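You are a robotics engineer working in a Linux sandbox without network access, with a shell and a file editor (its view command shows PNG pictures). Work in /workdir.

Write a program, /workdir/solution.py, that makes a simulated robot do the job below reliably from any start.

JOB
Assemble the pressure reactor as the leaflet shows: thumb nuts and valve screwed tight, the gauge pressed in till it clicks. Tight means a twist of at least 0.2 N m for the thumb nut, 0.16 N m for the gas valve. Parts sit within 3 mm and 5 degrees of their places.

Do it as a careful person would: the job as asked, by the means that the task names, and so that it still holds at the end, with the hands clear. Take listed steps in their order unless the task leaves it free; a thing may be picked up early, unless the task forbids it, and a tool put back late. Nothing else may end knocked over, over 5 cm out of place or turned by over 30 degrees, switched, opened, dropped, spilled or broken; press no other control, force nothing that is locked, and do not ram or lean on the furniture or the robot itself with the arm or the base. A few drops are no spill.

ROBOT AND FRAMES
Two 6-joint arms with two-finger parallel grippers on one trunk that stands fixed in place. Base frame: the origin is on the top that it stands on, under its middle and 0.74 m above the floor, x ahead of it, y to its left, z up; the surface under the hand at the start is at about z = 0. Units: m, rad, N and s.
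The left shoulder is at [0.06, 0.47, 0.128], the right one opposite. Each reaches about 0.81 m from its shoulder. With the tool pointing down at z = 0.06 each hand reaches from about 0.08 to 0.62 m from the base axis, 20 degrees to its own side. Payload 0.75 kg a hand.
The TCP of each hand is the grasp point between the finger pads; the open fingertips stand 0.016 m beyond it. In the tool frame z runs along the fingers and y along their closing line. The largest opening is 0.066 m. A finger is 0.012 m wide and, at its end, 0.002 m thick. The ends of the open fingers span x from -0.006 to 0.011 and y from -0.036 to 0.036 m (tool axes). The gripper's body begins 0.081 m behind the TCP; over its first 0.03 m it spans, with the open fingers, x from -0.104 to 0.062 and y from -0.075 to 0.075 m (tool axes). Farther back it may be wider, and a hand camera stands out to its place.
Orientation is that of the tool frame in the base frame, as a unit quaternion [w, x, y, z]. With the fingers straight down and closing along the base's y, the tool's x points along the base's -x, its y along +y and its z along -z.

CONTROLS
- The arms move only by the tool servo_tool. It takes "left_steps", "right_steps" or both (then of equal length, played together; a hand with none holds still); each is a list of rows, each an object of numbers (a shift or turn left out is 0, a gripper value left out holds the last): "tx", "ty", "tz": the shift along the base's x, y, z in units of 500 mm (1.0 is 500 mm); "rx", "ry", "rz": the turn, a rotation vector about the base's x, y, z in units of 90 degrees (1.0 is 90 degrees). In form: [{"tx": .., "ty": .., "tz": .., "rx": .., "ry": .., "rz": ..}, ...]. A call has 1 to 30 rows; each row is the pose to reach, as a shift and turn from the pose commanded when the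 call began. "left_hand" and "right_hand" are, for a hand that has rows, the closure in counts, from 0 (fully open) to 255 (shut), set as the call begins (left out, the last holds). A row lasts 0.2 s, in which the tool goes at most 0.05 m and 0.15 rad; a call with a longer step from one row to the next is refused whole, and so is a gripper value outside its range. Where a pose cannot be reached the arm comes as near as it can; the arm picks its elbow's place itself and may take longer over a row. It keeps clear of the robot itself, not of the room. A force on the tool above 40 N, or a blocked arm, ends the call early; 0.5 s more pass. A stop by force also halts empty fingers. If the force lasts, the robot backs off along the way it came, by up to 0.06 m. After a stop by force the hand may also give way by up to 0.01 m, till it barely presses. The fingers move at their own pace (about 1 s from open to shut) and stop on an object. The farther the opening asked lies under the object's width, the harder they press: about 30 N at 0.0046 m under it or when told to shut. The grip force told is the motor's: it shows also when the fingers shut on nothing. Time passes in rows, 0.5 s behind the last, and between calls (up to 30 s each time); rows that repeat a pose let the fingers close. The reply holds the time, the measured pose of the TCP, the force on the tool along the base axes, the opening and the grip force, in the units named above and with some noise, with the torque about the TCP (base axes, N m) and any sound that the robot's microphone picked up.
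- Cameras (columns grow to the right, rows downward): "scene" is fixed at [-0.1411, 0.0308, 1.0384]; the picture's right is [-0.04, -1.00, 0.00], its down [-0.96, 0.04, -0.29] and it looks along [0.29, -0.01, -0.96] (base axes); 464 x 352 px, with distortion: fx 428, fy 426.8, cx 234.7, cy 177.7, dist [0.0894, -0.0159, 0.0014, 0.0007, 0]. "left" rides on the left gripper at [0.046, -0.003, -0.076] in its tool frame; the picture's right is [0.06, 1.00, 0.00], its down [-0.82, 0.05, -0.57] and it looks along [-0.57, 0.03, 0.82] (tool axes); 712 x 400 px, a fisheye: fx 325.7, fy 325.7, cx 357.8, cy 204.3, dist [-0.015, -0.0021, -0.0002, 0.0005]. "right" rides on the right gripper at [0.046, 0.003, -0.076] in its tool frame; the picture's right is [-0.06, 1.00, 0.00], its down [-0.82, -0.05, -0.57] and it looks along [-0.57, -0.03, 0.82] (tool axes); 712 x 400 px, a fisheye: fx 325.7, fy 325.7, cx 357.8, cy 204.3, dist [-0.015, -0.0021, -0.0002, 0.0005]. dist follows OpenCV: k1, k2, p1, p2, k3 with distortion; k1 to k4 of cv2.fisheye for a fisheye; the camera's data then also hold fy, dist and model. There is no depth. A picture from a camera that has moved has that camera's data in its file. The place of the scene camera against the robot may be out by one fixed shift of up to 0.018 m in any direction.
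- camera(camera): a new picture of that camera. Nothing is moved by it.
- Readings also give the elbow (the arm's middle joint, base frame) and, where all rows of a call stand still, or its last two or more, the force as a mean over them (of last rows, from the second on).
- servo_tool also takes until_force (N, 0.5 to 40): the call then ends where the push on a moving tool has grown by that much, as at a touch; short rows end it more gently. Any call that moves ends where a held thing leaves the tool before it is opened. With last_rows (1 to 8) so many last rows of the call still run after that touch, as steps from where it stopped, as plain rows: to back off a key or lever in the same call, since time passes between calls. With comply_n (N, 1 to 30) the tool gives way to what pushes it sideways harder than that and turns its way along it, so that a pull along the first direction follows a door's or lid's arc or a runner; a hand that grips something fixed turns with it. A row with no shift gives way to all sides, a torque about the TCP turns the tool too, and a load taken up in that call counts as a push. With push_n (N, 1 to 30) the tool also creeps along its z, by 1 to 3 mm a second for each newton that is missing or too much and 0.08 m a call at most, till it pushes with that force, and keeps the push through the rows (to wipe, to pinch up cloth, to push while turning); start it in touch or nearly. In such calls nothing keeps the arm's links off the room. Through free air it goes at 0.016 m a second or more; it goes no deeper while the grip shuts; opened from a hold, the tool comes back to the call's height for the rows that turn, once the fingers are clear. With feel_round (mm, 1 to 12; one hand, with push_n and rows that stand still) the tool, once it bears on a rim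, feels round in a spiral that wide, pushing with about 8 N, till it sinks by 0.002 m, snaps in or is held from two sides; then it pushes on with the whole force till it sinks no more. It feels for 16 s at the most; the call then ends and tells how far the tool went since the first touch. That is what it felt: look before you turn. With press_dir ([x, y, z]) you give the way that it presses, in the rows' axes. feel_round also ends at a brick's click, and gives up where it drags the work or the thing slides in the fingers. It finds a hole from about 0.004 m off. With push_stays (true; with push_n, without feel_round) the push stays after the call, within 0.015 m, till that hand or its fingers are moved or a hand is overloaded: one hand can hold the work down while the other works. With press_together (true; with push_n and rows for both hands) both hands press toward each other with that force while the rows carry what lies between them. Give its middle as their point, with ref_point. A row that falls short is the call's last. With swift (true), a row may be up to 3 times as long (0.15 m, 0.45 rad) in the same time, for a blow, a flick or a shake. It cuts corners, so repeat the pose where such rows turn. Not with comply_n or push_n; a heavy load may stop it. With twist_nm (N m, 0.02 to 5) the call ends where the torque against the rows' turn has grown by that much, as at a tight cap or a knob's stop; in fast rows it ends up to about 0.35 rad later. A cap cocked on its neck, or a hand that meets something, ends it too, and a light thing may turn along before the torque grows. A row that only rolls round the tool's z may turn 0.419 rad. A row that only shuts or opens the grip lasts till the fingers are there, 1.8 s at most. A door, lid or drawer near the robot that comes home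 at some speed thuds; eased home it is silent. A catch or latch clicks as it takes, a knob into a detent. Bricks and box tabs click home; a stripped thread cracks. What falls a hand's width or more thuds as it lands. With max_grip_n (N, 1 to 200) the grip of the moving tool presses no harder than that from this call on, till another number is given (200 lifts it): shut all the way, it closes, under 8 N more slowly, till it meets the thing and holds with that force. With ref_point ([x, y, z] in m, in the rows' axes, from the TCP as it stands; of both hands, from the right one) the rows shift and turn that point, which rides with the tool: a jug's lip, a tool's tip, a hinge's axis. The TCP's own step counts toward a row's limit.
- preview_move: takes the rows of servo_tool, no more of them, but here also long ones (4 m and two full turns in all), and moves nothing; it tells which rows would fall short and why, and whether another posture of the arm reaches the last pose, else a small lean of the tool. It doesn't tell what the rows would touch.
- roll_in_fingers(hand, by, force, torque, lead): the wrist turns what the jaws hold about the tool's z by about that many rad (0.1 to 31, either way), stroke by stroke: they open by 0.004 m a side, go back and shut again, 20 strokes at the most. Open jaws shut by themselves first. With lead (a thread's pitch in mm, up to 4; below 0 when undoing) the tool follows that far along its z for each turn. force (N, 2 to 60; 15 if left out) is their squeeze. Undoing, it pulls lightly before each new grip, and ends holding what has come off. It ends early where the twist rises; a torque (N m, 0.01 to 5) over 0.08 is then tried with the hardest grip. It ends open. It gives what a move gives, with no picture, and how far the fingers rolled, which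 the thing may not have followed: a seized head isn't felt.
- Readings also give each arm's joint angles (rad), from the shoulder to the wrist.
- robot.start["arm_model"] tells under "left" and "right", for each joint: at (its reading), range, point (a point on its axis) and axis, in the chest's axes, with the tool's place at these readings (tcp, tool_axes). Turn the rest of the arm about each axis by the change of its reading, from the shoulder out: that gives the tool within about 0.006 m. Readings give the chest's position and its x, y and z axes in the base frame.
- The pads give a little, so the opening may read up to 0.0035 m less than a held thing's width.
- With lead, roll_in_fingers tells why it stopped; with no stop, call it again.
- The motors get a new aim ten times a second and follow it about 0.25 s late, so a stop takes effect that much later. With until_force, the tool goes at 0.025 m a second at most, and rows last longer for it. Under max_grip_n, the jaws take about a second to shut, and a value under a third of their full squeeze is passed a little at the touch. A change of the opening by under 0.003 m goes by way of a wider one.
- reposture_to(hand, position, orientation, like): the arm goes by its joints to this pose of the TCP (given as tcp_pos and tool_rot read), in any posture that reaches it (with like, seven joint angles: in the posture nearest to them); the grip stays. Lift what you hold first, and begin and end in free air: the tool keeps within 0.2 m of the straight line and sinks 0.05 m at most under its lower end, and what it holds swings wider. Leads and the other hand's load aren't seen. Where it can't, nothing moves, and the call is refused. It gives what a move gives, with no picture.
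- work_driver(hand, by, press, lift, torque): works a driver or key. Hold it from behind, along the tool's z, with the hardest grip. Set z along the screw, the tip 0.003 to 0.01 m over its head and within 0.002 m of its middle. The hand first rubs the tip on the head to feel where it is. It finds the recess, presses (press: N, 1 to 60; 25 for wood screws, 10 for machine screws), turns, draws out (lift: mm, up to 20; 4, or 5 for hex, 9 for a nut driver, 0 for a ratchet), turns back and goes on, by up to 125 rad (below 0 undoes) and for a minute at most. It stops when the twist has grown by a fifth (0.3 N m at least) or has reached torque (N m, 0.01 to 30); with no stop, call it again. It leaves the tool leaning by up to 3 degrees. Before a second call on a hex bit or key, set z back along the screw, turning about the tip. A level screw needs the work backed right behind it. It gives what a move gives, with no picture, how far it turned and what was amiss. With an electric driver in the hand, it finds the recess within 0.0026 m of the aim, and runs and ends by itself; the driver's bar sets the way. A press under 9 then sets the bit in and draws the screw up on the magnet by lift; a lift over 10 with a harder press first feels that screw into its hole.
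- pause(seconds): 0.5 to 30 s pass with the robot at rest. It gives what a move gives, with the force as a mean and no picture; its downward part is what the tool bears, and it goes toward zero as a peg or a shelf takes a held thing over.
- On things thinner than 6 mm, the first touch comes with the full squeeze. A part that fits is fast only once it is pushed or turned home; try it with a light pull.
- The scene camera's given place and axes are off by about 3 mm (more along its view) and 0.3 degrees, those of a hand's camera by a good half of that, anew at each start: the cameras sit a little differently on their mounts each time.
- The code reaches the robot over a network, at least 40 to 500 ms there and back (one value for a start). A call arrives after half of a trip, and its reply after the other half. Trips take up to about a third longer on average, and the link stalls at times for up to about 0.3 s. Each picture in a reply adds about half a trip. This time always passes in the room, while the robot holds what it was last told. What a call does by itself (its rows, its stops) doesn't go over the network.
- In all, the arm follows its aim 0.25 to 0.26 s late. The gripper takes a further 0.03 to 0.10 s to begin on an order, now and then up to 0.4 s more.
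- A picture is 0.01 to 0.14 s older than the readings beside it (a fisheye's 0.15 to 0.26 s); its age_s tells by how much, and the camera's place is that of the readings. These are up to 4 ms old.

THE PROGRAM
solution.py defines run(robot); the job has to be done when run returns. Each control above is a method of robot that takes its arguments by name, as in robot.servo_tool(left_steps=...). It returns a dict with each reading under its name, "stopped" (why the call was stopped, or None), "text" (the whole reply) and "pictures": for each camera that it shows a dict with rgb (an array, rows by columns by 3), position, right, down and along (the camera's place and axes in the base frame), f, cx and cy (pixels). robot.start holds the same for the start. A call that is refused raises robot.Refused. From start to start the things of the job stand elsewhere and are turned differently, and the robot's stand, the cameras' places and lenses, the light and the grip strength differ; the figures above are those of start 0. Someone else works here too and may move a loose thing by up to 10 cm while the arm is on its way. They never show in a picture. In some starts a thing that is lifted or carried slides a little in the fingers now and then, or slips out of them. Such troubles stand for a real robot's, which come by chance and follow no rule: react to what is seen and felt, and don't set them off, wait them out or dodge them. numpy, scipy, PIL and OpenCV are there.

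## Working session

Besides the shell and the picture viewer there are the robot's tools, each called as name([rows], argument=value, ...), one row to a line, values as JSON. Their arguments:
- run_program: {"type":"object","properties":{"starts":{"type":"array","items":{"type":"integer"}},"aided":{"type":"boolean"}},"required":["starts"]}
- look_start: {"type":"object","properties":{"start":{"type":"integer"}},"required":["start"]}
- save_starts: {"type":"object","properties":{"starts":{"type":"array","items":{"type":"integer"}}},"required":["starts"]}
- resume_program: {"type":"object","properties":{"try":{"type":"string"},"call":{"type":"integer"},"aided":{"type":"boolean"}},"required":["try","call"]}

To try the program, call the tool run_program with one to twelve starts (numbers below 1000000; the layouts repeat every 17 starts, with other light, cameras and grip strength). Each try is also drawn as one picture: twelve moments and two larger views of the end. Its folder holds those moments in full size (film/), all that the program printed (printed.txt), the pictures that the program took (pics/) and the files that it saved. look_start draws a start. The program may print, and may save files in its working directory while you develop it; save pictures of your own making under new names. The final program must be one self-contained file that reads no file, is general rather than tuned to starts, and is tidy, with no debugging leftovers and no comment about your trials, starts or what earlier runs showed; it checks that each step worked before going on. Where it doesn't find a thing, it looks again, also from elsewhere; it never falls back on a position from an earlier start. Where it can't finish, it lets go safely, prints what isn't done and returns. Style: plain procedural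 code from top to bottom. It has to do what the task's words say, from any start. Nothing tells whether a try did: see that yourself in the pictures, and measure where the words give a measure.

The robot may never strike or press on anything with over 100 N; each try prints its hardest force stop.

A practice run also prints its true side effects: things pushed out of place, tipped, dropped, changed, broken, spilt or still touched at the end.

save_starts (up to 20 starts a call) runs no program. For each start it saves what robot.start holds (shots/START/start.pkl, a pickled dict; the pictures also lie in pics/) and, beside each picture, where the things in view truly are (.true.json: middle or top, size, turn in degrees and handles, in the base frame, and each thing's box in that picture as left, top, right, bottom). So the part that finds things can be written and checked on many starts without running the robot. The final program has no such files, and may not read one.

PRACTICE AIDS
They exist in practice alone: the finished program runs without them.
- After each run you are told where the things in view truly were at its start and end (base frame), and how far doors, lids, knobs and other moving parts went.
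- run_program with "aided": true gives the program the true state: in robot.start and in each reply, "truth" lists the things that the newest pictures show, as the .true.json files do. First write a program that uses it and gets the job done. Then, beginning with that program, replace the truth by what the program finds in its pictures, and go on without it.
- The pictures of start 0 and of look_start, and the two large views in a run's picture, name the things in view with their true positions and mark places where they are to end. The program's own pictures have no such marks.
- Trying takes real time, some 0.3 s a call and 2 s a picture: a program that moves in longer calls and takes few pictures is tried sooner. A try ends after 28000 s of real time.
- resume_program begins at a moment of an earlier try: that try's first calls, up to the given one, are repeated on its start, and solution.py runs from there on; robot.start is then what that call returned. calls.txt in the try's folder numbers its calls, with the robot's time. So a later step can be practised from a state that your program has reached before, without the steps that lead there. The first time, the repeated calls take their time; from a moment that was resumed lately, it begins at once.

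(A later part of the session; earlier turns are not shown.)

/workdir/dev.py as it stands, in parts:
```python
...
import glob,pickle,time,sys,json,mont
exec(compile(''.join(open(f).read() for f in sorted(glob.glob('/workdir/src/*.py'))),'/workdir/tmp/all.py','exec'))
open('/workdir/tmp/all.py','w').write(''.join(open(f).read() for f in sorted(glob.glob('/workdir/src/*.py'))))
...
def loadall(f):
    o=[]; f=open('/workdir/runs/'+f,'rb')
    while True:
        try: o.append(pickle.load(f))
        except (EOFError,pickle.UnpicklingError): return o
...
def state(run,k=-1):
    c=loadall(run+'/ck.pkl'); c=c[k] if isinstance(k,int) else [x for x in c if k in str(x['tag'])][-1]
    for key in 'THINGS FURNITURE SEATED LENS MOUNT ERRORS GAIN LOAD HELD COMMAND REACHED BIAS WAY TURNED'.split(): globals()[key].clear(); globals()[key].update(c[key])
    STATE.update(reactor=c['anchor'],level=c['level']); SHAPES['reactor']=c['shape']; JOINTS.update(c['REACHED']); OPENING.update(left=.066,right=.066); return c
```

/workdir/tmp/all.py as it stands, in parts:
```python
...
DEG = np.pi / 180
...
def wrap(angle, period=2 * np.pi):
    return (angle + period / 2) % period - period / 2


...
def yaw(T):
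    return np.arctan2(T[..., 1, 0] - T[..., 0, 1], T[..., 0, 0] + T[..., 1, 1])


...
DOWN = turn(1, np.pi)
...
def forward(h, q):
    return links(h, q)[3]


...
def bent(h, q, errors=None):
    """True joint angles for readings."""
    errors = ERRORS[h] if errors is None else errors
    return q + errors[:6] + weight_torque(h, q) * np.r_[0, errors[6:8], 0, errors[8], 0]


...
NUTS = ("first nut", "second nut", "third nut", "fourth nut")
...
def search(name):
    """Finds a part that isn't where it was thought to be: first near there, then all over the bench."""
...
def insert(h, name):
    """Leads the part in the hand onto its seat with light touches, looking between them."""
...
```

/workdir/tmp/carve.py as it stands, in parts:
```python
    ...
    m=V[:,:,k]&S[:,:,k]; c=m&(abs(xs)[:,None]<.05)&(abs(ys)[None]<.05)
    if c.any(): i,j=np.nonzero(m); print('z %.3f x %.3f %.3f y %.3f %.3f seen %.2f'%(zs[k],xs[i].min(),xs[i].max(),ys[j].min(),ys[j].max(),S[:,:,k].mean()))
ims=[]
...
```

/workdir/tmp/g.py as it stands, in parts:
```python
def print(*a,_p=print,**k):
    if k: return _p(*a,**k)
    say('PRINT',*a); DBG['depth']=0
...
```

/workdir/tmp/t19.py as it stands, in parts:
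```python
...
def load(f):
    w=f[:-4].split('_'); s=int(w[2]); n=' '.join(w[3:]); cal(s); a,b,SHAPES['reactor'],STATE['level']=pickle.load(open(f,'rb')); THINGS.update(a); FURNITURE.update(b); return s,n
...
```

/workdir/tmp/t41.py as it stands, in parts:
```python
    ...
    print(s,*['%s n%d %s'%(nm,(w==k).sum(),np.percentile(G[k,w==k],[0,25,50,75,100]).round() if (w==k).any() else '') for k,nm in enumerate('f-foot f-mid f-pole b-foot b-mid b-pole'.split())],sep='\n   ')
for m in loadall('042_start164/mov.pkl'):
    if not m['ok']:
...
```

```bash
cd /workdir && sed -n 1,60p src/b_shapes.py; grep -n "def hand_shape" -A16 src/b_shapes.py; for d in runs/042_start* runs/044_start*; do echo $d $(grep "grip " $d/log.txt | grep " 25.2 " | awk '{s+=$8;n++} END {printf "%.1f", s/n}') $(grep -c "SCREW" $d/log.txt) $(tail -1 $d/log.txt | cut -c1-20); done
```

```text
# ---------------------------------------------------------------- shapes

BENCH, STEEL, WHITE, BLACK, BRASS, RED, GREEN, BLUE = range(8)
SOLID = np.dtype([("pose", float, (4, 4)), ("half", float, 3), ("flare", float, 4), ("round", bool),
                  ("bore", float), ("colour", int), ("edges", bool)])


def block(x, y, z, colour, place=np.eye(4), edges=True, flare=(0, 0, 0, 0)):
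    """A box that spans the ranges x, y and z, in mm; flare leans its four sides."""
    low, high = np.array([x, y, z], float).T * MM
    return np.array([(place @ shift((low + high) / 2), (high - low) / 2, flare, False, 0, colour, edges)], SOLID)


def drum(radius, z, colour, place=np.eye(4), edges=True, bore=0):
    """A cylinder or tube along z, in mm."""
    solid = block((-radius, radius), (-radius, radius), z, colour, place, edges)
    solid["round"], solid["bore"] = True, bore * MM
    return solid


def joined(*shapes):
    return np.concatenate([np.zeros(0, SOLID), *shapes])


def placed(shape, T):
    shape = shape.copy()
    shape["pose"] = T @ shape["pose"]
    return shape


STUDS = [shift(x * 0.029, y * 0.029, 0) for x, y in ((1, 1), (-1, -1), (1, -1), (-1, 1))]
SIDEWAYS = turn(1, np.pi / 2)
SHAPES = {
    "reactor": joined(block((-65, 65), (-65, 65), (0, 10), BLUE), drum(44, (10, 81.5), BLUE), drum(31, (81.5, 99), BLACK),
                      drum(52, (99, 112), STEEL, bore=22.5), *[drum(3.7, (112, 140), STEEL, T) for T in STUDS],
                      block((-12, 12), (-88, 88), (0, 8), STEEL, edges=False)),
    "liner": joined(drum(22, (0, 91), WHITE, bore=18), drum(18, (0, 5), WHITE, edges=False)),
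    "lid": joined(drum(22, (6, 15), WHITE), drum(17.5, (0, 6), WHITE)),
    "gasket": drum(29, (0, 6), RED, bore=23.3),
    "head": joined(drum(52, (0, 9), STEEL), drum(26, (9, 23), STEEL), drum(9, (23, 31), STEEL, edges=False),
                   drum(4.5, (31, 42), STEEL), *[drum(4.3, (9, 9.1), BLACK, T) for T in STUDS]),
    "nut": joined(drum(12.6, (19, 31), BRASS), drum(8, (0, 19), BRASS)),
    "valve": joined(drum(9.2, (22, 29), GREEN, shift(0, 0, 0.0315) @ SIDEWAYS), drum(9, (44, 60), BRASS),
                    block((-12.6, 12.6), (-12.6, 12.6), (14, 43.6), STEEL), drum(9, (0, 14), STEEL)),
    "gauge": joined(drum(24.8, (-10.7, 10.7), BLACK, shift(0, 0, 0.05) @ SIDEWAYS), drum(7.6, (13, 26), BRASS),
                    drum(4, (0, 13), BRASS), drum(22.6, (10.7, 11), WHITE, shift(0, 0, 0.05) @ SIDEWAYS)),
    "board": block((-110, 110), (-65, 65), (0, 12), WHITE),
    "stand": joined(drum(26, (-14, 0), WHITE, edges=False), drum(21, (0, 5), WHITE)),
    "leaflet": block((0, 3), (-210, 210), (0, 297), WHITE, turn(1, 27 * DEG)),
}
ROUND_KINDS = ("liner", "lid", "gasket", "nut")
MASS = dict(head=0.7, valve=0.12, liner=0.08, gauge=0.08)


def hand_shape(opening):
    finger = joined(block((-16, 20), (0, 14), (-50, 16), BLACK, edges=False, flare=(-0.39, -0.33, -0.36, 0)),
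                    block((-26, 32), (0, 28), (-73, -50), BLACK, edges=False))
    mirrored = finger.copy()
57:def hand_shape(opening):
58-    finger = joined(block((-16, 20), (0, 14), (-50, 16), BLACK, edges=False, flare=(-0.39, -0.33, -0.36, 0)),
59-                    block((-26, 32), (0, 28), (-73, -50), BLACK, edges=False))
60-    mirrored = finger.copy()
61-    mirrored["pose"][:, 1, 3] *= -1
62-    mirrored["flare"] = finger["flare"][:, [0, 1, 3, 2]]
63-    return joined(placed(finger, shift(0, opening / 2, 0)), placed(mirrored, shift(0, -opening / 2, 0)),
64-                  block((-32, 30), (-75, 75), (-112, -73), BLACK, edges=False),
65-                  block((-118, -32), (-36, 36), (-190, -88), BLACK, edges=False), drum(38, (-230, -112), BLACK, edges=False))
66-
67-
68-def arm_shape(h, q):
69-    waist, elbow, wrist, _ = links(h, q)
70-    upper = waist @ turn(1, q[1])
71-    return joined(drum(35, (-30, 330), BLACK, upper, False), drum(35, (-60, 320), BLACK, elbow, False),
72-                  drum(75, (-128, 30), BLACK, waist, False))
73-
runs/042_start160 24.0 17 1003 t1886 c204 PRIN
runs/042_start161 33.0 13 841 t1489 c189 PRINT
runs/042_start163 32.9 13 807 t1375 c189 PRINT
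runs/042_start164 0 157 t516 c263 PRINT
runs/042_start165 32.9 13 912 t1594 c226 PRINT
runs/042_start166 22.9 17 921 t1772 c192 PRINT
runs/042_start167 23.9 17 905 t1653 c212 PRINT
runs/042_start168 23.9 13 918 t1794 c197 PRINT
runs/042_start169 26.0 13 858 t1823 c194 PRINT
runs/042_start170 33.0 13 826 t1483 c199 PRINT
runs/042_start172 32.9 13 836 t1474 c202 PRINT
runs/042_start176 26.0 13 911 t1637 c222 PRINT
runs/044_start164 21.0 43 2536 t3049 c216 PRIN
runs/044_start177 30.0 13 817 t1481 c202 PRINT
runs/044_start178 30.0 13 854 t1568 c219 PRINT
runs/044_start179 32.7 13 922 t1676 c240 PRINT
runs/044_start180 33.0 21 892 t1700 c213 PRINT
runs/044_start181 23.0 27 1314 t2394 c223 PRIN
runs/044_start182 21.0 84 4321 t5204 c262 PRIN
runs/044_start183 22.0 37 1371 t2412 c237 PRIN
runs/044_start188 33.0 13 945 t2041 c254 PRINT
runs/044_start190 32.1 13 847 t1711 c215 PRINT
runs/044_start191 33.1 13 796 t1472 c204 PRINT
runs/044_start192 23.0 13 957 t1734 c235 PRINTawk: cmd. line:1: fatal: division by zero attempted
```

```bash
cd /workdir && cat > tmp/t47.py <<'E'
import re,sys,glob,numpy as np
np.set_printoptions(linewidth=220,suppress=True,precision=2)
def parse(d):
    S=[]; cur=None; name=None
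    for l in open(d+'/log.txt'):
        m=re.search(r'SCREW (.*) ([\d.]+)$',l)
        if m: name,tq=m[1],float(m[2])
        m=re.search(r'grip (\w+) ([\d.]+) 25.2 ([\d.]+)',l)
        if m and name: cur=dict(name=name,tq=tq,h=m[1],N=float(m[3]),open=float(m[2]),rows=[],call=int(l.split()[0])); S.append(cur)
        m=re.search(r'spin ([-\d.]+) felt ([-\d.]+) lag ([-\d.]+) turned ([\d.]+) \[(.*?)\] \[(.*?)\] ([\d.]+) (?:TRUE .*? yaw ([-\d.]+))?',l)
        if m and cur and float(m[1])>0 and float(m[7])<30:
            cur['rows'].append([float(m[1]),float(m[2]),float(m[3]),float(m[4]),*map(float,m[5].split()),*map(float,m[6].split(',')),float(m[7]),float(m[8]) if m[8] else np.nan])
    for s in S: s['rows']=np.array(s['rows'])
    return [s for s in S if len(s['rows'])]
if __name__=='__main__':
    for d in sys.argv[1:]:
        print(d)
        for s in parse('runs/'+d):
            if s['tq']<.2 or s['name']=='valve': continue
            r=s['rows']; k=r[:,1].argmax(); y=np.unwrap(r[:,11],period=360)
            print(s['call'],s['name'][:3],s['h'][0],'o%.1f'%s['open'],'z%.1f'%r[k,6],'xy0 %.1f %.1f'%tuple(r[0,4:6]),'peak %.2f at %d/%d'%(r[k,1],k+1,len(r)),'fz%.0f'%r[k,9],'wander %.1f'%np.hypot(*(r[-1,4:6]-r[0,4:6])),'yaw %.0f %.0f'%(y[0],y[-1]-y[0]),' '.join('%.0f'%(100*x) for x in r[:14,1]))
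E
python3 tmp/t47.py 044_start164 | head -120
```

```text
044_start164
639 fir l o24.8 z145.2 xy0 1.2 1.0 peak 0.32 at 7/7 fz5 wander 1.0 yaw -176 -2 12 21 26 20 16 20 32
653 sec l o24.4 z146.1 xy0 1.0 -0.3 peak 0.29 at 7/7 fz6 wander 0.9 yaw -138 -41 2 17 15 16 20 24 29
668 thi l o24.9 z147.3 xy0 0.6 -0.2 peak 0.22 at 5/7 fz4 wander 7.5 yaw -10 -17 0 16 18 19 22 7 8
681 thi l o25.1 z147.1 xy0 0.5 -1.0 peak 0.23 at 3/5 fz3 wander 6.9 yaw -27 0 18 15 23 5 6
692 thi l o24.9 z149.1 xy0 0.5 -1.9 peak 0.05 at 2/3 fz3 wander 7.6 yaw -28 0 3 5 1
705 fir l o25.0 z147.6 xy0 1.3 -0.2 peak 0.24 at 3/4 fz8 wander 3.8 yaw -178 0 16 19 24 3
715 fir l o25.0 z148.7 xy0 1.0 -2.0 peak 0.10 at 2/2 fz-3 wander 3.1 yaw -178 0 4 10
724 fir l o25.0 z147.6 xy0 1.3 -0.2 peak 0.30 at 3/3 fz1 wander 2.1 yaw -178 0 17 21 30
734 sec l o24.7 z147.9 xy0 0.7 -0.9 peak 0.22 at 1/5 fz1 wander 5.2 yaw -180 -1 22 19 10 12 5
745 sec l o25.0 z149.0 xy0 0.5 -1.4 peak 0.18 at 2/4 fz8 wander 3.5 yaw 179 -1 17 18 12 16
755 sec l o24.9 z149.0 xy0 0.6 -1.4 peak 0.20 at 2/5 fz1 wander 5.1 yaw 178 0 18 20 11 18 -1
766 sec l o24.8 z147.9 xy0 0.5 -2.2 peak 0.22 at 2/4 fz7 wander 3.6 yaw 178 -1 16 22 12 16
776 sec l o24.8 z148.7 xy0 0.5 -1.9 peak 0.22 at 2/4 fz4 wander 4.0 yaw 177 0 19 22 8 15
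785 sec l o24.7 z148.8 xy0 0.2 -2.7 peak 0.21 at 2/5 fz1 wander 4.7 yaw 177 -1 17 21 10 14 -2
796 sec l o24.7 z148.6 xy0 0.2 -3.2 peak 0.17 at 1/3 fz8 wander 5.4 yaw 176 0 17 0 -1
805 sec l o24.7 z148.5 xy0 -0.0 -4.1 peak 0.14 at 1/3 fz7 wander 6.8 yaw 176 0 14 4 5
815 sec l o24.9 z149.0 xy0 -0.2 -4.4 peak 0.17 at 1/2 fz6 wander 3.3 yaw 176 0 17 8
823 sec l o23.6 z148.7 xy0 -1.2 -7.8 peak -0.06 at 1/2 fz6 wander 6.1 yaw 176 0 -6 -7
838 fir l o25.1 z148.0 xy0 1.2 -0.4 peak 0.32 at 3/3 fz4 wander 0.6 yaw -178 0 12 17 32
849 sec l o24.8 z147.3 xy0 0.8 -0.8 peak 0.25 at 5/6 fz6 wander 5.7 yaw 176 -1 20 21 22 15 25 9
861 sec l o24.9 z148.2 xy0 0.6 -1.9 peak 0.20 at 2/5 fz6 wander 7.1 yaw 175 0 16 20 12 6 17
872 sec l o24.9 z147.4 xy0 0.8 -0.4 peak 0.30 at 3/3 fz1 wander 1.7 yaw 175 -1 17 24 30
883 thi l o24.8 z146.5 xy0 0.8 -0.3 peak 0.23 at 4/10 fz7 wander 5.0 yaw -28 -3 18 10 23 23 20 10 16 22 11 17
900 thi l o25.0 z147.4 xy0 0.8 -0.7 peak 0.25 at 4/6 fz4 wander 7.2 yaw -31 -1 17 16 19 25 8 8
913 thi l o25.0 z146.5 xy0 1.1 -0.5 peak 0.25 at 7/7 fz8 wander 5.4 yaw -32 -1 23 18 16 22 23 15 25
927 thi l o24.9 z148.0 xy0 0.6 -1.4 peak 0.28 at 1/1 fz1 wander 0.0 yaw -33 0 28
936 fou l o24.8 z146.9 xy0 1.2 0.4 peak 0.29 at 3/3 fz6 wander 0.1 yaw -66 -19 2 18 29
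947 fir l o25.1 z147.0 xy0 0.7 -1.3 peak 0.13 at 3/3 fz7 wander 3.7 yaw -178 0 3 9 13
956 fir l o25.0 z147.6 xy0 0.6 -0.7 peak 0.24 at 3/5 fz4 wander 4.8 yaw -178 0 12 17 24 10 13
967 fir l o24.9 z149.0 xy0 0.6 -1.8 peak 0.25 at 3/5 fz5 wander 8.4 yaw -178 0 15 14 25 5 -8
979 fir l o25.0 z147.3 xy0 0.2 -3.0 peak 0.19 at 2/4 fz0 wander 3.2 yaw -178 0 19 19 8 10
991 fir l o25.1 z147.6 xy0 0.8 -1.1 peak 0.27 at 3/6 fz0 wander 4.9 yaw -178 0 15 16 27 12 20 4
1003 fir l o24.7 z148.6 xy0 0.4 -3.0 peak 0.15 at 2/4 fz7 wander 6.4 yaw -178 0 14 15 2 0
1013 fir l o24.9 z148.6 xy0 0.4 -3.6 peak 0.16 at 1/3 fz7 wander 6.5 yaw -178 0 16 0 -3
1022 fir l o24.7 z149.1 xy0 0.6 -4.0 peak 0.15 at 1/2 fz6 wander 3.2 yaw -178 0 15 3
1030 fir l o25.0 z148.9 xy0 0.3 -3.4 peak 0.23 at 2/3 fz3 wander 3.6 yaw -178 0 15 23 7
1039 fir l o24.2 z148.3 xy0 0.7 -5.3 peak 0.14 at 1/3 fz5 wander 7.2 yaw -178 0 14 7 -2
1048 fir l o24.3 z146.8 xy0 0.4 -5.3 peak 0.19 at 1/4 fz1 wander 4.7 yaw -178 0 19 12 16 5
1060 fir l o23.9 z147.1 xy0 0.1 -6.2 peak 0.09 at 2/2 fz0 wander 4.3 yaw -178 0 6 9
1068 fir l o23.7 z147.9 xy0 0.4 -6.8 peak 0.07 at 1/2 fz8 wander 4.8 yaw -178 0 7 1
1076 fir l o23.9 z148.8 xy0 0.4 -6.4 peak -0.00 at 1/2 fz0 wander 6.8 yaw -178 0 -0 -6
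1088 fir l o25.4 z149.1 xy0 1.0 -0.6 peak 0.20 at 3/5 fz6 wander 4.5 yaw -178 0 14 19 20 9 14
1099 fir l o25.2 z147.7 xy0 0.9 -1.0 peak 0.27 at 3/3 fz1 wander 1.8 yaw -178 0 16 20 27
1110 sec l o24.9 z146.8 xy0 1.1 0.9 peak 0.28 at 3/3 fz7 wander 0.5 yaw 174 -2 10 21 28
1125 thi l o24.6 z149.8 xy0 0.8 -1.8 peak 0.22 at 1/4 fz1 wander 4.5 yaw -33 0 22 13 12 1
1135 thi l o24.6 z147.4 xy0 1.1 -0.2 peak 0.28 at 1/1 fz4 wander 0.0 yaw -33 0 28
1143 fou l o25.0 z145.6 xy0 1.1 -1.1 peak 0.29 at 1/1 fz5 wander 0.0 yaw -85 0 29
1151 fir l o25.1 z146.6 xy0 0.9 -1.0 peak 0.19 at 2/4 fz2 wander 3.6 yaw -178 0 9 19 19 9
1161 fir l o24.9 z148.2 xy0 0.6 -1.8 peak 0.19 at 2/4 fz0 wander 6.4 yaw -178 0 13 19 4 5
1170 fir l o25.0 z146.9 xy0 0.7 -0.6 peak 0.28 at 3/3 fz2 wander 1.6 yaw -178 0 11 20 28
1181 sec l o24.9 z147.5 xy0 0.5 -1.3 peak 0.20 at 3/5 fz3 wander 7.2 yaw 172 0 8 19 20 5 -4
1191 sec l o25.1 z146.6 xy0 0.8 -0.6 peak 0.26 at 3/7 fz1 wander 5.9 yaw 172 -1 14 18 26 20 13 16 15
1204 sec l o25.1 z147.2 xy0 0.8 -0.7 peak 0.25 at 3/6 fz7 wander 4.5 yaw 171 -1 16 15 25 23 15 17
1215 sec l o24.7 z148.5 xy0 0.7 -0.9 peak 0.21 at 4/6 fz3 wander 4.3 yaw 170 -1 13 11 20 21 13 16
1227 sec l o25.1 z149.5 xy0 0.1 -3.0 peak 0.18 at 2/3 fz8 wander 3.6 yaw 169 0 12 18 6
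1236 sec l o24.7 z149.1 xy0 0.3 -3.2 peak 0.20 at 2/3 fz8 wander 3.2 yaw 169 0 11 20 -1
1244 sec l o24.9 z149.3 xy0 -0.0 -3.9 peak 0.18 at 2/3 fz2 wander 3.3 yaw 169 0 10 18 -1
1252 sec l o24.6 z149.6 xy0 -0.0 -4.1 peak 0.18 at 2/3 fz2 wander 3.7 yaw 169 0 9 18 2
1262 sec l o24.4 z148.1 xy0 -0.3 -5.0 peak 0.14 at 1/3 fz0 wander 6.1 yaw 169 0 14 5 10
1272 sec l o24.2 z148.8 xy0 -0.5 -5.7 peak 0.15 at 1/3 fz-1 wander 7.3 yaw 169 0 15 -0 0
1280 sec l o24.3 z149.1 xy0 -0.4 -5.4 peak 0.09 at 1/3 fz6 wander 7.6 yaw 169 0 9 -4 -5
1288 sec l o23.7 z146.7 xy0 -0.7 -5.9 peak 0.40 at 2/2 fz7 wander 1.2 yaw 169 -1 16 40
1297 thi l o24.6 z147.5 xy0 0.6 -0.7 peak 0.24 at 1/5 fz-1 wander 4.0 yaw -33 -1 24 21 15 20 3
1308 thi l o25.1 z148.2 xy0 0.7 0.1 peak 0.23 at 2/7 fz2 wander 5.0 yaw -34 0 18 23 10 21 21 10 19
1322 thi l o24.9 z148.7 xy0 0.5 -2.0 peak 0.16 at 1/3 fz9 wander 5.8 yaw -34 0 16 7 8
1332 thi l o24.9 z147.1 xy0 0.5 -1.4 peak 0.22 at 1/4 fz7 wander 4.3 yaw -34 -1 22 10 19 7
1342 thi l o24.8 z146.5 xy0 0.5 -0.6 peak 0.27 at 1/1 fz2 wander 0.0 yaw -35 0 27
1350 fou l o24.7 z147.7 xy0 1.2 0.7 peak 0.28 at 6/6 fz5 wander 2.7 yaw -85 -2 24 22 18 17 26 28
1363 fir l o25.1 z146.6 xy0 0.7 -1.4 peak 0.24 at 3/5 fz2 wander 7.0 yaw -178 0 8 17 24 5 6
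1373 fir l o25.1 z147.9 xy0 1.0 -0.9 peak 0.23 at 3/4 fz3 wander 4.0 yaw -178 0 9 17 23 7
1383 fir l o25.1 z146.8 xy0 0.8 -0.9 peak 0.24 at 3/5 fz4 wander 6.2 yaw -178 0 12 17 24 5 4
1394 fir l o24.7 z149.0 xy0 0.8 -1.9 peak 0.18 at 2/4 fz0 wander 6.4 yaw -178 0 12 18 -2 -3
1404 fir l o25.1 z148.1 xy0 0.8 -1.6 peak 0.10 at 2/3 fz-3 wander 4.9 yaw -178 0 6 10 -2
1413 fir l o25.0 z149.0 xy0 0.5 -2.6 peak 0.20 at 2/4 fz2 wander 5.8 yaw -178 0 15 20 4 -2
1423 fir l o24.5 z148.7 xy0 0.5 -4.6 peak 0.18 at 1/3 fz4 wander 7.4 yaw -178 0 18 7 -3
1433 fir l o24.7 z147.4 xy0 0.5 -4.0 peak 0.17 at 1/3 fz3 wander 6.1 yaw -178 0 17 5 11
1442 fir l o24.9 z148.7 xy0 0.6 -3.7 peak 0.13 at 1/3 fz7 wander 8.8 yaw -178 0 13 -4 -2
1450 fir l o24.4 z147.3 xy0 0.5 -4.3 peak 0.20 at 1/4 fz2 wander 4.9 yaw -178 0 20 11 12 -1
1459 fir l o23.8 z148.8 xy0 0.5 -5.7 peak 0.05 at 1/2 fz4 wander 7.4 yaw -178 0 5 -4
1466 fir l o24.2 z147.6 xy0 0.4 -4.5 peak 0.12 at 1/4 fz8 wander 7.5 yaw -178 0 12 11 1 3
1476 fir l o24.0 z148.4 xy0 0.3 -7.0 peak -0.03 at 2/2 fz0 wander 5.2 yaw -178 0 -3 -3
1485 fir l o23.6 z149.1 xy0 -0.0 -9.3 peak 0.03 at 1/2 fz5 wander 7.8 yaw -178 0 3 -2
1497 fir l o24.9 z146.4 xy0 0.8 0.3 peak 0.29 at 3/3 fz2 wander 0.1 yaw -178 0 13 19 29
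1507 sec l o25.2 z148.0 xy0 0.5 -0.9 peak 0.21 at 1/6 fz5 wander 4.9 yaw 168 -1 21 12 18 20 11 16
1520 sec l o24.8 z146.7 xy0 0.2 -1.4 peak 0.19 at 3/5 fz7 wander 4.9 yaw 167 0 16 18 19 15 14
1531 sec l o24.8 z148.5 xy0 0.5 -1.9 peak 0.22 at 3/5 fz4 wander 8.0 yaw 167 0 15 14 22 2 -11
1541 sec l o25.2 z146.3 xy0 0.5 -1.1 peak 0.21 at 1/5 fz5 wander 6.9 yaw 167 -1 21 17 19 4 11
1554 sec l o24.7 z148.9 xy0 0.0 -3.6 peak 0.11 at 2/4 fz3 wander 10.3 yaw 166 0 10 11 2 -9
1568 fir l o25.4 z144.3 xy0 1.0 -1.1 peak 0.29 at 3/3 fz3 wander 1.5 yaw -178 0 19 19 29
1578 sec l o24.7 z147.9 xy0 1.4 0.3 peak 0.29 at 4/4 fz8 wander 2.0 yaw 166 0 22 8 14 29
1590 thi l o24.9 z147.9 xy0 1.2 -0.3 peak 0.24 at 1/6 fz0 wander 4.5 yaw -35 0 24 21 14 21 17 6
1602 thi l o24.9 z147.2 xy0 0.9 -1.4 peak 0.26 at 1/4 fz6 wander 4.2 yaw -35 0 26 14 18 5
1612 thi l o24.8 z148.7 xy0 1.2 -0.9 peak 0.27 at 1/7 fz7 wander 7.9 yaw -35 -1 27 19 12 17 23 6 6
1625 thi l o24.8 z147.4 xy0 1.1 -0.6 peak 0.26 at 1/5 fz8 wander 4.4 yaw -36 0 26 21 12 19 5
1637 thi l o24.7 z147.0 xy0 1.2 -1.3 peak 0.27 at 1/1 fz1 wander 0.0 yaw -36 0 27
1646 fou l o25.0 z146.4 xy0 0.7 -0.9 peak 0.28 at 2/2 fz3 wander 0.7 yaw -87 -1 26 28
1655 fir l o25.1 z145.8 xy0 1.1 0.7 peak 0.28 at 3/3 fz-2 wander 0.2 yaw -178 0 18 22 28
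1667 sec l o24.7 z147.4 xy0 0.4 -1.1 peak 0.29 at 4/4 fz4 wander 1.9 yaw 166 0 23 15 21 29
1678 thi l o24.6 z148.2 xy0 0.9 -1.0 peak 0.23 at 2/4 fz4 wander 3.8 yaw -36 0 23 23 12 16
1689 thi l o24.9 z146.3 xy0 0.9 -1.6 peak 0.24 at 1/4 fz7 wander 4.2 yaw -36 -1 24 8 14 -2
1699 thi l o25.0 z149.1 xy0 1.0 -1.8 peak 0.23 at 1/3 fz6 wander 5.5 yaw -37 0 23 7 2
1707 thi l o24.7 z148.1 xy0 0.9 -2.7 peak 0.21 at 1/3 fz5 wander 5.6 yaw -37 0 21 7 5
1716 thi l o24.6 z147.8 xy0 1.0 -0.2 peak 0.27 at 1/6 fz8 wander 4.9 yaw -37 0 27 18 11 16 22 6
1728 thi l o24.7 z148.5 xy0 1.0 -1.3 peak 0.27 at 2/2 fz4 wander 0.7 yaw -37 0 25 27
1737 fou l o24.6 z147.2 xy0 1.0 -1.2 peak 0.32 at 2/2 fz3 wander 0.6 yaw -88 0 20 32
1747 fir l o25.1 z147.0 xy0 0.9 -1.2 peak 0.15 at 3/3 fz8 wander 4.7 yaw -178 0 6 11 15
1756 fir l o25.4 z147.9 xy0 1.0 -0.2 peak 0.25 at 3/5 fz0 wander 3.9 yaw -178 0 16 21 25 13 14
1766 fir l o25.2 z148.9 xy0 0.6 -2.1 peak 0.20 at 2/4 fz7 wander 6.8 yaw -178 0 9 20 1 -3
1775 fir l o24.9 z147.3 xy0 0.6 -1.9 peak 0.14 at 2/3 fz-1 wander 4.9 yaw -178 0 7 14 1
1785 fir l o25.0 z148.2 xy0 0.8 -1.3 peak 0.19 at 3/4 fz2 wander 3.9 yaw -178 0 13 15 19 11
1794 fir l o25.1 z148.8 xy0 0.7 -2.5 peak 0.20 at 2/4 fz3 wander 6.6 yaw -178 0 11 20 -3 2
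1804 fir l o24.7 z146.9 xy0 0.6 -4.0 peak 0.18 at 1/3 fz4 wander 6.5 yaw -178 0 18 2 1
1813 fir l o24.9 z148.2 xy0 0.6 -3.2 peak 0.19 at 1/3 fz-0 wander 6.6 yaw -178 0 19 4 4
1822 fir l o24.7 z149.0 xy0 0.5 -4.0 peak 0.13 at 1/3 fz6 wander 6.2 yaw -178 0 13 -3 -5
1831 fir l o24.5 z149.4 xy0 0.6 -4.3 peak 0.20 at 1/3 fz0 wander 5.9 yaw -178 0 20 -4 -5
1840 fir l o23.9 z148.3 xy0 0.6 -5.5 peak 0.20 at 1/3 fz4 wander 6.7 yaw -178 0 20 3 6
1848 fir l o24.0 z147.6 xy0 0.6 -5.8 peak 0.00 at 2/2 fz4 wander 4.8 yaw -178 0 -9 0
1856 fir l o24.1 z148.3 xy0 0.5 -5.2 peak 0.17 at 1/3 fz6 wander 7.3 yaw -178 0 17 3 -3
1865 fir l o23.6 z149.3 xy0 0.1 -7.7 peak -0.02 at 1/2 fz1 wander 8.8 yaw -178 0 -2 -5Exception ignored on flushing sys.stdout:
BrokenPipeError: [Errno 32] Broken pipe
```

```bash
cd /workdir && cat > tmp/t48.py <<'E'
import sys; sys.path.insert(0,'/workdir'); sys.path.insert(0,'/workdir/tmp')
from dev import *
import re
R=[]
for run in sys.argv[1:]:
    state(run,-1); M={m['n']:m for m in loadall(run+'/mov.pkl')}; name=None; k=0
    for l in open('runs/'+run+'/log.txt'):
        m=re.search(r'SCREW (.*) ([\d.]+)$',l)
        if m: name,tq=m[1],float(m[2])
        m=re.search(r'grip (\w+) ([\d.]+) 25.2 ([\d.]+)',l)
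        if m: N=float(m[3]); p0=None; k=0; y0=None
        m=re.search(r'spin ([-\d.]+) felt ([-\d.]+) lag ([-\d.]+) turned ([\d.]+) \[(.*?)\] \[(.*?)\] ([\d.]+) (?:TRUE .*? yaw ([-\d.]+))?',l)
        if m and name!='valve' and float(m[1])>0 and float(m[7])<30 and m[8]:
            mv=M[int(l.split()[0])]; h=mv['h']; T=forward(h,bent(h,mv['q'])); p=np.array(m[5].split(),float)
            if p0 is None: p0=p
            y=float(m[8]); dy=np.nan if y0 is None else wrap(y-y0,360); y0=y; k+=1
            R.append([yaw(T@DOWN)/DEG-y,float(m[2]),float(m[7]),N,np.hypot(*(p-p0)[:2]),np.hypot(*p[:2]),p[2],tq,dy,float(m[1]),k,NUTS.index(name),len(R)])
R=np.array(R); np.save('tmp/R.npy',R)
ok=(R[:,5]<3)&(R[:,7]>.2)&(R[:,2]>24)
for n in range(6,40):
    z=np.exp(1j*n*R[ok,0]*DEG); print(n,'%.3f %.3f'%(abs(((R[ok,2]-R[ok,2].mean())*z).mean()),abs(((R[ok,1]-R[ok,1].mean())*z).mean())),end=' | ')
E
python3 tmp/t48.py 044_start164; echo; python3 tmp/t48.py 044_start182
```

```text
6 0.008 0.014 | 7 0.013 0.008 | 8 0.005 0.014 | 9 0.024 0.019 | 10 0.023 0.009 | 11 0.008 0.019 | 12 0.021 0.017 | 13 0.019 0.021 | 14 0.009 0.024 | 15 0.016 0.016 | 16 0.015 0.034 | 17 0.005 0.020 | 18 0.016 0.025 | 19 0.015 0.027 | 20 0.034 0.020 | 21 0.026 0.028 | 22 0.028 0.018 | 23 0.026 0.025 | 24 0.009 0.023 | 25 0.017 0.016 | 26 0.015 0.018 | 27 0.031 0.014 | 28 0.030 0.015 | 29 0.021 0.011 | 30 0.026 0.009 | 31 0.006 0.011 | 32 0.011 0.006 | 33 0.011 0.005 | 34 0.024 0.005 | 35 0.021 0.005 | 36 0.022 0.009 | 37 0.016 0.007 | 38 0.010 0.010 | 39 0.005 0.007 | 
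6 0.010 0.003 | 7 0.015 0.005 | 8 0.008 0.005 | 9 0.012 0.010 | 10 0.015 0.005 | 11 0.012 0.013 | 12 0.017 0.012 | 13 0.006 0.004 | 14 0.016 0.010 | 15 0.007 0.004 | 16 0.028 0.029 | 17 0.010 0.009 | 18 0.003 0.012 | 19 0.006 0.003 | 20 0.011 0.010 | 21 0.010 0.013 | 22 0.005 0.006 | 23 0.010 0.009 | 24 0.007 0.005 | 25 0.008 0.008 | 26 0.006 0.004 | 27 0.007 0.005 | 28 0.011 0.001 | 29 0.000 0.006 | 30 0.007 0.004 | 31 0.011 0.006 | 32 0.013 0.007 | 33 0.004 0.005 | 34 0.005 0.004 | 35 0.001 0.001 | 36 0.003 0.002 | 37 0.004 0.007 | 38 0.006 0.005 | 39 0.003 0.004 | 
```

```bash
cd /workdir && python3 tmp/t48.py 044_start164 044_start182 044_start181 044_start183 > /dev/null; python3 - <<'E'
import numpy as np
R=np.load('/workdir/tmp/R.npy')
# phi felt open N wander off z tq dy step k nut
for lab,sel in (('N21 all',R[:,3]<21.6),('N22-23',R[:,3]>21.6)):
  for lab2,s2 in (('centred, k>=2',(R[:,5]<2.5)&(R[:,10]>=2)),('off',(R[:,5]>=2.5)&(R[:,5]<4.5)&(R[:,10]>=2))):
    ok=sel&s2&(R[:,7]>.2)&(np.abs(R[:,8])<=1); ph=R[:,0]%22.5
    print(lab,lab2,ok.sum())
    for a in np.arange(0,22.5,1.875):
        m=ok&(ph>=a)&(ph<a+1.875)
        if m.sum(): print('  %.1f n%d felt %.3f sd %.3f  open %.2f'%(a,m.sum(),R[m,1].mean(),R[m,1].std(),R[m,2].mean()))
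ok=(R[:,3]<21.6)&(R[:,7]>.2)&(np.abs(R[:,8])<=1)&(R[:,10]>=2)&(R[:,5]<3)
ph=R[:,0]%22.5; A=np.c_[np.ones(len(R)),np.cos(16*np.radians(R[:,0])),np.sin(16*np.radians(R[:,0])),np.cos(32*np.radians(R[:,0])),np.sin(32*np.radians(R[:,0])),R[:,6]-147,R[:,5],R[:,4]]
x,res,_,_=np.linalg.lstsq(A[ok],R[ok,1],rcond=None); print(x.round(4),np.sqrt(res/ok.sum()))
E
```

```text
N21 all centred, k>=2 445
  0.0 n26 felt 0.235 sd 0.030  open 25.01
  1.9 n31 felt 0.239 sd 0.030  open 24.98
  3.8 n21 felt 0.248 sd 0.035  open 24.86
  5.6 n54 felt 0.264 sd 0.035  open 24.93
  7.5 n57 felt 0.243 sd 0.027  open 24.87
  9.4 n28 felt 0.204 sd 0.030  open 24.88
  11.2 n68 felt 0.177 sd 0.025  open 24.89
  13.1 n41 felt 0.157 sd 0.025  open 24.89
  15.0 n14 felt 0.136 sd 0.030  open 24.85
  16.9 n40 felt 0.155 sd 0.032  open 24.95
  18.8 n51 felt 0.178 sd 0.026  open 25.01
  20.6 n14 felt 0.187 sd 0.029  open 25.09
N21 all off 387
  0.0 n40 felt 0.132 sd 0.075  open 24.65
  1.9 n29 felt 0.168 sd 0.078  open 24.69
  3.8 n30 felt 0.142 sd 0.095  open 24.59
  5.6 n36 felt 0.228 sd 0.040  open 24.84
  7.5 n31 felt 0.224 sd 0.025  open 24.88
  9.4 n28 felt 0.194 sd 0.020  open 24.92
  11.2 n29 felt 0.190 sd 0.026  open 24.87
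  13.1 n21 felt 0.181 sd 0.031  open 24.75
  15.0 n17 felt 0.154 sd 0.036  open 24.58
  16.9 n45 felt 0.132 sd 0.023  open 24.58
  18.8 n36 felt 0.135 sd 0.037  open 24.58
  20.6 n45 felt 0.103 sd 0.029  open 24.47
N22-23 centred, k>=2 89
  0.0 n3 felt 0.219 sd 0.018  open 24.93
  1.9 n1 felt 0.272 sd 0.000  open 25.00
  3.8 n4 felt 0.290 sd 0.031  open 24.80
  5.6 n5 felt 0.329 sd 0.030  open 24.88
  7.5 n11 felt 0.285 sd 0.030  open 24.87
  9.4 n12 felt 0.267 sd 0.031  open 24.79
  11.2 n11 felt 0.215 sd 0.038  open 24.95
  13.1 n16 felt 0.190 sd 0.029  open 24.87
  15.0 n8 felt 0.169 sd 0.027  open 24.86
  16.9 n12 felt 0.148 sd 0.038  open 24.89
  18.8 n2 felt 0.206 sd 0.004  open 24.85
  20.6 n4 felt 0.212 sd 0.016  open 25.05
N22-23 off 69
  0.0 n1 felt 0.082 sd 0.000  open 24.60
  1.9 n2 felt 0.166 sd 0.069  open 24.75
  3.8 n4 felt 0.135 sd 0.078  open 24.52
  5.6 n11 felt 0.229 sd 0.077  open 24.82
  7.5 n5 felt 0.258 sd 0.017  open 24.82
  9.4 n10 felt 0.237 sd 0.034  open 24.85
  11.2 n7 felt 0.205 sd 0.038  open 24.86
  13.1 n5 felt 0.203 sd 0.030  open 24.76
  15.0 n5 felt 0.154 sd 0.018  open 24.74
  16.9 n3 felt 0.170 sd 0.015  open 24.67
  18.8 n4 felt 0.143 sd 0.033  open 24.77
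  20.6 n12 felt 0.136 sd 0.052  open 24.51
[ 0.2199  0.0045  0.0563 -0.0025 -0.0055 -0.0014 -0.0076 -0.0065] [0.03213738]
```

```bash
cd /workdir && cat > tmp/t49.py <<'E'
import sys; sys.path.insert(0,'/workdir/tmp')
from t47 import *
for d in sorted(glob.glob('runs/04[24]_start*')):
    S=parse(d)
    if not S: continue
    o=[]
    for h in ('left','right'):
        r=[s['rows'] for s in S if s['h']==h and s['name']!='valve']
        if not r: continue
        r=np.vstack(r); fine=r[r[:,0]<.11]; free=r[(r[:,3]<33)]; A=np.c_[np.ones(len(r)),r[:,2]]; ok=r[:,0]<.31
        x=np.linalg.lstsq(A[ok],r[ok,1],rcond=None)[0]; res=(A@x-r[:,1])[ok]
        o.append('%s n%d felt=%.3f+%.3f lag res %.3f | free felt %.3f±%.3f lag %.2f±%.2f'%(h[0],ok.sum(),*x,res.std(),free[:,1].mean(),free[:,1].std(),free[:,2].mean(),free[:,2].std()))
    print(d[5:],'N%.0f'%S[0]['N'],' || '.join(o))
E
python3 tmp/t49.py; sed -n 1,30p runs/044_start164/calls.txt | cut -c1-200; python3 - <<'E'
import pickle
r=pickle.load(open('/workdir/shots/102/start.pkl','rb')); print([k for k in r]); print(r['text'][:1500])
E
```

```text
042_start160 N24 r n137 felt=-0.067+0.235 lag res 0.048 | free felt 0.030±0.019 lag 0.59±0.20
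042_start161 N33 l n32 felt=-0.057+0.221 lag res 0.039 | free felt 0.032±0.021 lag 0.54±0.18 || r n29 felt=-0.091+0.234 lag res 0.044 | free felt 0.033±0.018 lag 0.63±0.20
042_start163 N33 r n61 felt=-0.078+0.210 lag res 0.041 | free felt 0.030±0.024 lag 0.63±0.23
042_start165 N32 l n34 felt=-0.115+0.269 lag res 0.047 | free felt 0.022±0.018 lag 0.61±0.20 || r n33 felt=-0.081+0.220 lag res 0.048 | free felt 0.034±0.021 lag 0.67±0.23
042_start166 N23 r n85 felt=-0.066+0.242 lag res 0.048 | free felt 0.029±0.024 lag 0.56±0.19
042_start167 N24 r n88 felt=-0.072+0.230 lag res 0.047 | free felt 0.033±0.021 lag 0.61±0.24
042_start168 N24 l n36 felt=-0.076+0.217 lag res 0.048 | free felt 0.035±0.018 lag 0.65±0.18 || r n34 felt=-0.088+0.256 lag res 0.042 | free felt 0.036±0.020 lag 0.63±0.24
042_start169 N26 l n36 felt=-0.111+0.264 lag res 0.047 | free felt 0.041±0.022 lag 0.70±0.17 || r n32 felt=-0.063+0.208 lag res 0.052 | free felt 0.032±0.024 lag 0.60±0.21
042_start170 N32 r n70 felt=-0.052+0.219 lag res 0.044 | free felt 0.039±0.020 lag 0.57±0.22
042_start172 N33 l n67 felt=-0.072+0.209 lag res 0.057 | free felt 0.026±0.024 lag 0.62±0.25
042_start176 N26 r n70 felt=-0.066+0.220 lag res 0.047 | free felt 0.035±0.024 lag 0.61±0.23
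044_start164 N22 l n726 felt=-0.055+0.219 lag res 0.050 | free felt 0.033±0.020 lag 0.55±0.25
044_start177 N30 r n70 felt=-0.057+0.234 lag res 0.041 | free felt 0.033±0.021 lag 0.51±0.18
044_start178 N30 l n34 felt=-0.089+0.271 lag res 0.047 | free felt 0.030±0.018 lag 0.53±0.18 || r n33 felt=-0.060+0.222 lag res 0.047 | free felt 0.027±0.018 lag 0.57±0.24
044_start179 N33 l n32 felt=-0.050+0.278 lag res 0.043 | free felt 0.034±0.018 lag 0.40±0.17 || r n32 felt=-0.075+0.237 lag res 0.054 | free felt 0.027±0.022 lag 0.53±0.17
044_start180 N33 r n97 felt=-0.082+0.226 lag res 0.044 | free felt 0.031±0.021 lag 0.67±0.21
044_start181 N23 l n238 felt=-0.057+0.211 lag res 0.048 | free felt 0.034±0.024 lag 0.67±0.22
044_start182 N21 l n909 felt=-0.016+0.196 lag res 0.048 | free felt 0.028±0.022 lag 0.59±0.17 || r n501 felt=-0.009+0.189 lag res 0.043 | free felt 0.031±0.029 lag 0.37±0.24
044_start183 N22 r n232 felt=-0.069+0.218 lag res 0.046 | free felt 0.037±0.020 lag 0.63±0.24
044_start188 N33 l n33 felt=-0.064+0.230 lag res 0.044 | free felt 0.028±0.024 lag 0.60±0.23 || r n34 felt=-0.093+0.254 lag res 0.041 | free felt 0.025±0.023 lag 0.58±0.19
044_start190 N32 r n67 felt=-0.064+0.216 lag res 0.045 | free felt 0.032±0.022 lag 0.57±0.22
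044_start191 N33 l n63 felt=-0.061+0.222 lag res 0.050 | free felt 0.030±0.021 lag 0.62±0.28
044_start192 N24 l n35 felt=-0.019+0.186 lag res 0.062 | free felt 0.038±0.020 lag 0.46±0.26 || r n36 felt=-0.063+0.213 lag res 0.049 | free felt 0.026±0.023 lag 0.66±0.27
1 0.8 s reposture_to
2 3.6 s servo_tool
3 4.4 s reposture_to
4 10.5 s servo_tool
5 10.5 s camera
6 14.2 s servo_tool
7 14.3 s camera
8 18.2 s servo_tool
9 18.2 s camera
10 21.7 s servo_tool
11 21.8 s camera
12 25.1 s servo_tool
13 25.1 s camera
14 28.0 s servo_tool
15 28.1 s camera
16 31.2 s servo_tool
17 31.2 s camera
18 34.0 s servo_tool
19 34.0 s camera
20 37.1 s servo_tool
21 37.2 s camera
22 40.5 s servo_tool
23 40.6 s camera
24 47.3 s servo_tool
25 48.1 s servo_tool
26 49.7 s servo_tool
27 56.5 s servo_tool
28 56.6 s camera
29 60.5 s servo_tool
30 60.5 s cameraTraceback (most recent call last):
  File "<stdin>", line 2, in <module>
FileNotFoundError: [Errno 2] No such file or directory: '/workdir/shots/102/start.pkl'
```

```bash
cd /workdir && cat > tmp/t50.py <<'E'
import sys; sys.path.insert(0,'/workdir/tmp')
from t47 import *
for d in sorted(glob.glob('runs/04[24]_start*')):
    S=[s for s in parse(d) if s['name']!='valve']
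    if not S or S[0]['N']<22.5: continue
    print(d[5:],'N%.0f'%S[0]['N'])
    for n in ('first nut','second nut','third nut','fourth nut'):
        T=[s for s in S if s['name']==n]; k=[i for i,s in enumerate(T) if s['tq']<.2][-1]; y=T[k]['rows'][-1,11]; o=['snug %.0f'%(100*T[k]['rows'][-1,1])]
        for s in T[k+1:k+6]:
            r=s['rows']; dy=(y-r[-1,11]+5)%360-5; y=r[-1,11]
            o.append('%.0f°:'%dy+','.join('%.0f'%(100*x) for x in r[-7:,1]))
        print('   ',' | '.join(o))
E
python3 tmp/t50.py
```

```text
042_start160 N24
    snug 12 | 0°:22,29 | 1°:17,26,25,20,26,47 | 0°:19,24,28
    snug 10 | 28°:18,22,14,27,26,12,17 | 2°:32 | 2°:31 | 0°:33
    snug 13 | 10°:16,22,34 | 1°:26,23,29 | 0°:27
    snug 16 | 12°:18,19,26,24,18,22 | 0°:11,23,20,17,19 | 1°:24,22,27 | 0°:12,18,6 | 2°:12,17,11,13
042_start161 N33
    snug 10 | 75°:6,3,4,5,23,33 | 3°:25,23,33
    snug 10 | 4°:34 | 1°:30
    snug 8 | 21°:8,34 | 2°:40
    snug 13 | 8°:21,25,34 | 1°:32
042_start163 N33
    snug 8 | 0°:31 | 0°:28
    snug 10 | 38°:10,12,14,18,25,24,38 | 1°:28
    snug 8 | 21°:4,29 | 3°:39
    snug 18 | 14°:20,26,33 | 0°:24,37
042_start165 N32
    snug 13 | -2°:27,28 | 0°:19,40
    snug 8 | 66°:7,13,14,15,18,24,27 | 12°:21,25,37
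    snug 15 | 23°:4,19,29 | 3°:39
    snug 10 | 16°:11,17,22,31 | 3°:36
042_start166 N23
    snug 8 | 2°:22,35 | 0°:23,30 | 0°:20,33
    snug 9 | 82°:13,11,21,19,20,24,29 | 8°:21,21,18,23,32 | 0°:30
    snug 8 | 57°:5,4,3,23,31 | 1°:12,17,28 | 0°:15,16,29
    snug 9 | 33°:4,11,14,20,15,14,29 | 1°:30 | 1°:26,30
042_start167 N24
    snug 9 | 1°:22,27 | 0°:19,23,34 | 1°:21,22,32
    snug 10 | 26°:9,13,19,23,35 | 3°:39 | 0°:31
    snug 11 | 13°:15,20,24,20,21,28 | 1°:14,27,27,18,25 | 1°:24,30 | 0°:17,24,32
    snug 14 | 11°:18,18,24,32 | 3°:26,25,16,23,0 | 0°:34 | 1°:36
042_start168 N24
    snug 10 | 82°:3,2,6,9,7,24,30 | 0°:17,17,29
    snug 8 | 36°:3,13,23,26,29 | 0°:10,29
    snug 12 | 4°:18,9,20,28 | 0°:27
    snug 9 | 25°:2,14,16,25,30 | 1°:19,17,29
042_start169 N26
    snug 8 | 7°:21,33 | 1°:19,31
    snug 10 | 39°:1,10,15,16,18,30 | 4°:31
    snug 14 | 11°:17,26,28 | 0°:32
    snug 13 | 19°:12,16,24,21,31 | 2°:25,33
042_start170 N32
    snug 13 | 10°:26,37 | 0°:20,30
    snug 9 | 32°:10,12,14,20,23,33 | 5°:14,21,29
    snug 11 | 18°:14,16,26,30 | 0°:25,24,32
    snug 8 | 19°:12,17,21,34 | 3°:35
042_start172 N33
    snug 12 | -2°:45 | 0°:42
    snug 9 | 59°:3,-0,13,16,22,24,28 | 10°:18,21,36
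    snug 8 | 31°:5,16,19,26,21,33 | 3°:40
    snug 26 | 11°:21,34 | 2°:33
042_start176 N26
    snug 13 | -1°:25,34 | 0°:27,38
    snug 11 | 49°:4,8,14,17,21,26,29 | 5°:21,28
    snug 11 | 24°:1,20,25,30 | 1°:17,27
    snug 11 | 19°:9,14,26,29 | 3°:25,25,20,29
044_start177 N30
    snug 9 | -4°:28 | 0°:26,31
    snug 9 | 67°:2,11,12,19,19,25,30 | 3°:36
    snug 8 | 23°:3,19,25,27,32 | 1°:18,23,34
    snug 13 | 18°:8,14,19,27 | 3°:34
044_start178 N30
    snug 8 | 22°:8,14,22,28 | 1°:28
    snug 10 | 15°:14,19,28 | 4°:27,16,33
    snug 14 | 5°:28 | 1°:29
    snug 14 | 24°:4,20,27,34 | 1°:22,34
044_start179 N33
    snug 8 | 16°:19,27,39 | 0°:13,30
    snug 13 | 10°:21,29 | 6°:24,36
    snug 10 | 14°:14,15,18,30 | 2°:36
    snug 16 | 7°:19,20,30 | 3°:32
044_start180 N33
    snug 8 | 75°:1,10,12,12,20,24,32 | 1°:21,10,24,23,16 | 1°:23,14,23,12 | 2°:22,12,22,38 | 0°:33
    snug 12 | 3°:19,30 | 3°:12,24,32 | 1°:19,23,30 | 0°:16,19,31
    snug 14 | 9°:12,19,28 | 0°:28 | 1°:24,7,14,19 | 1°:21,11,22,30 | 0°:27
    snug 9 | 25°:4,19,31 | 0°:29 | 2°:25,36 | 1°:20,35
044_start181 N23
    snug 9 | 22°:18,24,26,24,17,19,30 | 0°:19,15,32 | 1°:21,16,28 | 0°:17,21,28 | 1°:16,17,19,11,18
    snug 12 | 10°:19,32 | 3°:16,24,27,20,16,21 | 1°:14,25,25,10 | 0°:15,20,28 | 1°:17,19,31
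    snug 26 | 2°:18,16,23,6,16 | 1°:19,17,26,26,10 | 1°:18,15,24,11 | 1°:12,12,6,12 | 1°:22,19,24,12
    snug 9 | 59°:4,4,4,21,27,33 | 1°:23,20,16,21,10 | 0°:25,12,19,23 | 1°:22,11,18,23,12 | 0°:25,29
044_start188 N33
    snug 9 | 8°:26,35 | 0°:22,35
    snug 10 | 16°:13,18,28 | 5°:27,20,30
    snug 24 | 10°:26,40 | 0°:27
    snug 16 | 12°:23,19,26,33 | 3°:39
044_start190 N32
    snug 12 | 1°:22,30 | 0°:19,28
    snug 10 | 38°:3,18,20,23,32 | 1°:16,28
    snug 28 | 5°:28 | 4°:40
    snug 18 | 10°:18,25,30 | 1°:22,18,30
044_start191 N33
    snug 9 | 50°:4,6,12,25,33 | 8°:18,26,36
    snug 23 | 0°:36 | 0°:36
    snug 15 | 15°:12,24,32 | 0°:27
    snug 9 | 23°:3,27,22,23,31 | 3°:37
044_start192 N24
    snug 8 | 0°:24,22,32 | 0°:16,28
    snug 8 | 55°:13,9,15,17,18,23,29 | 3°:16,27
    snug 10 | 32°:2,14,18,30 | 1°:17,29
    snug 9 | 25°:2,22,32 | 2°:26,34
```

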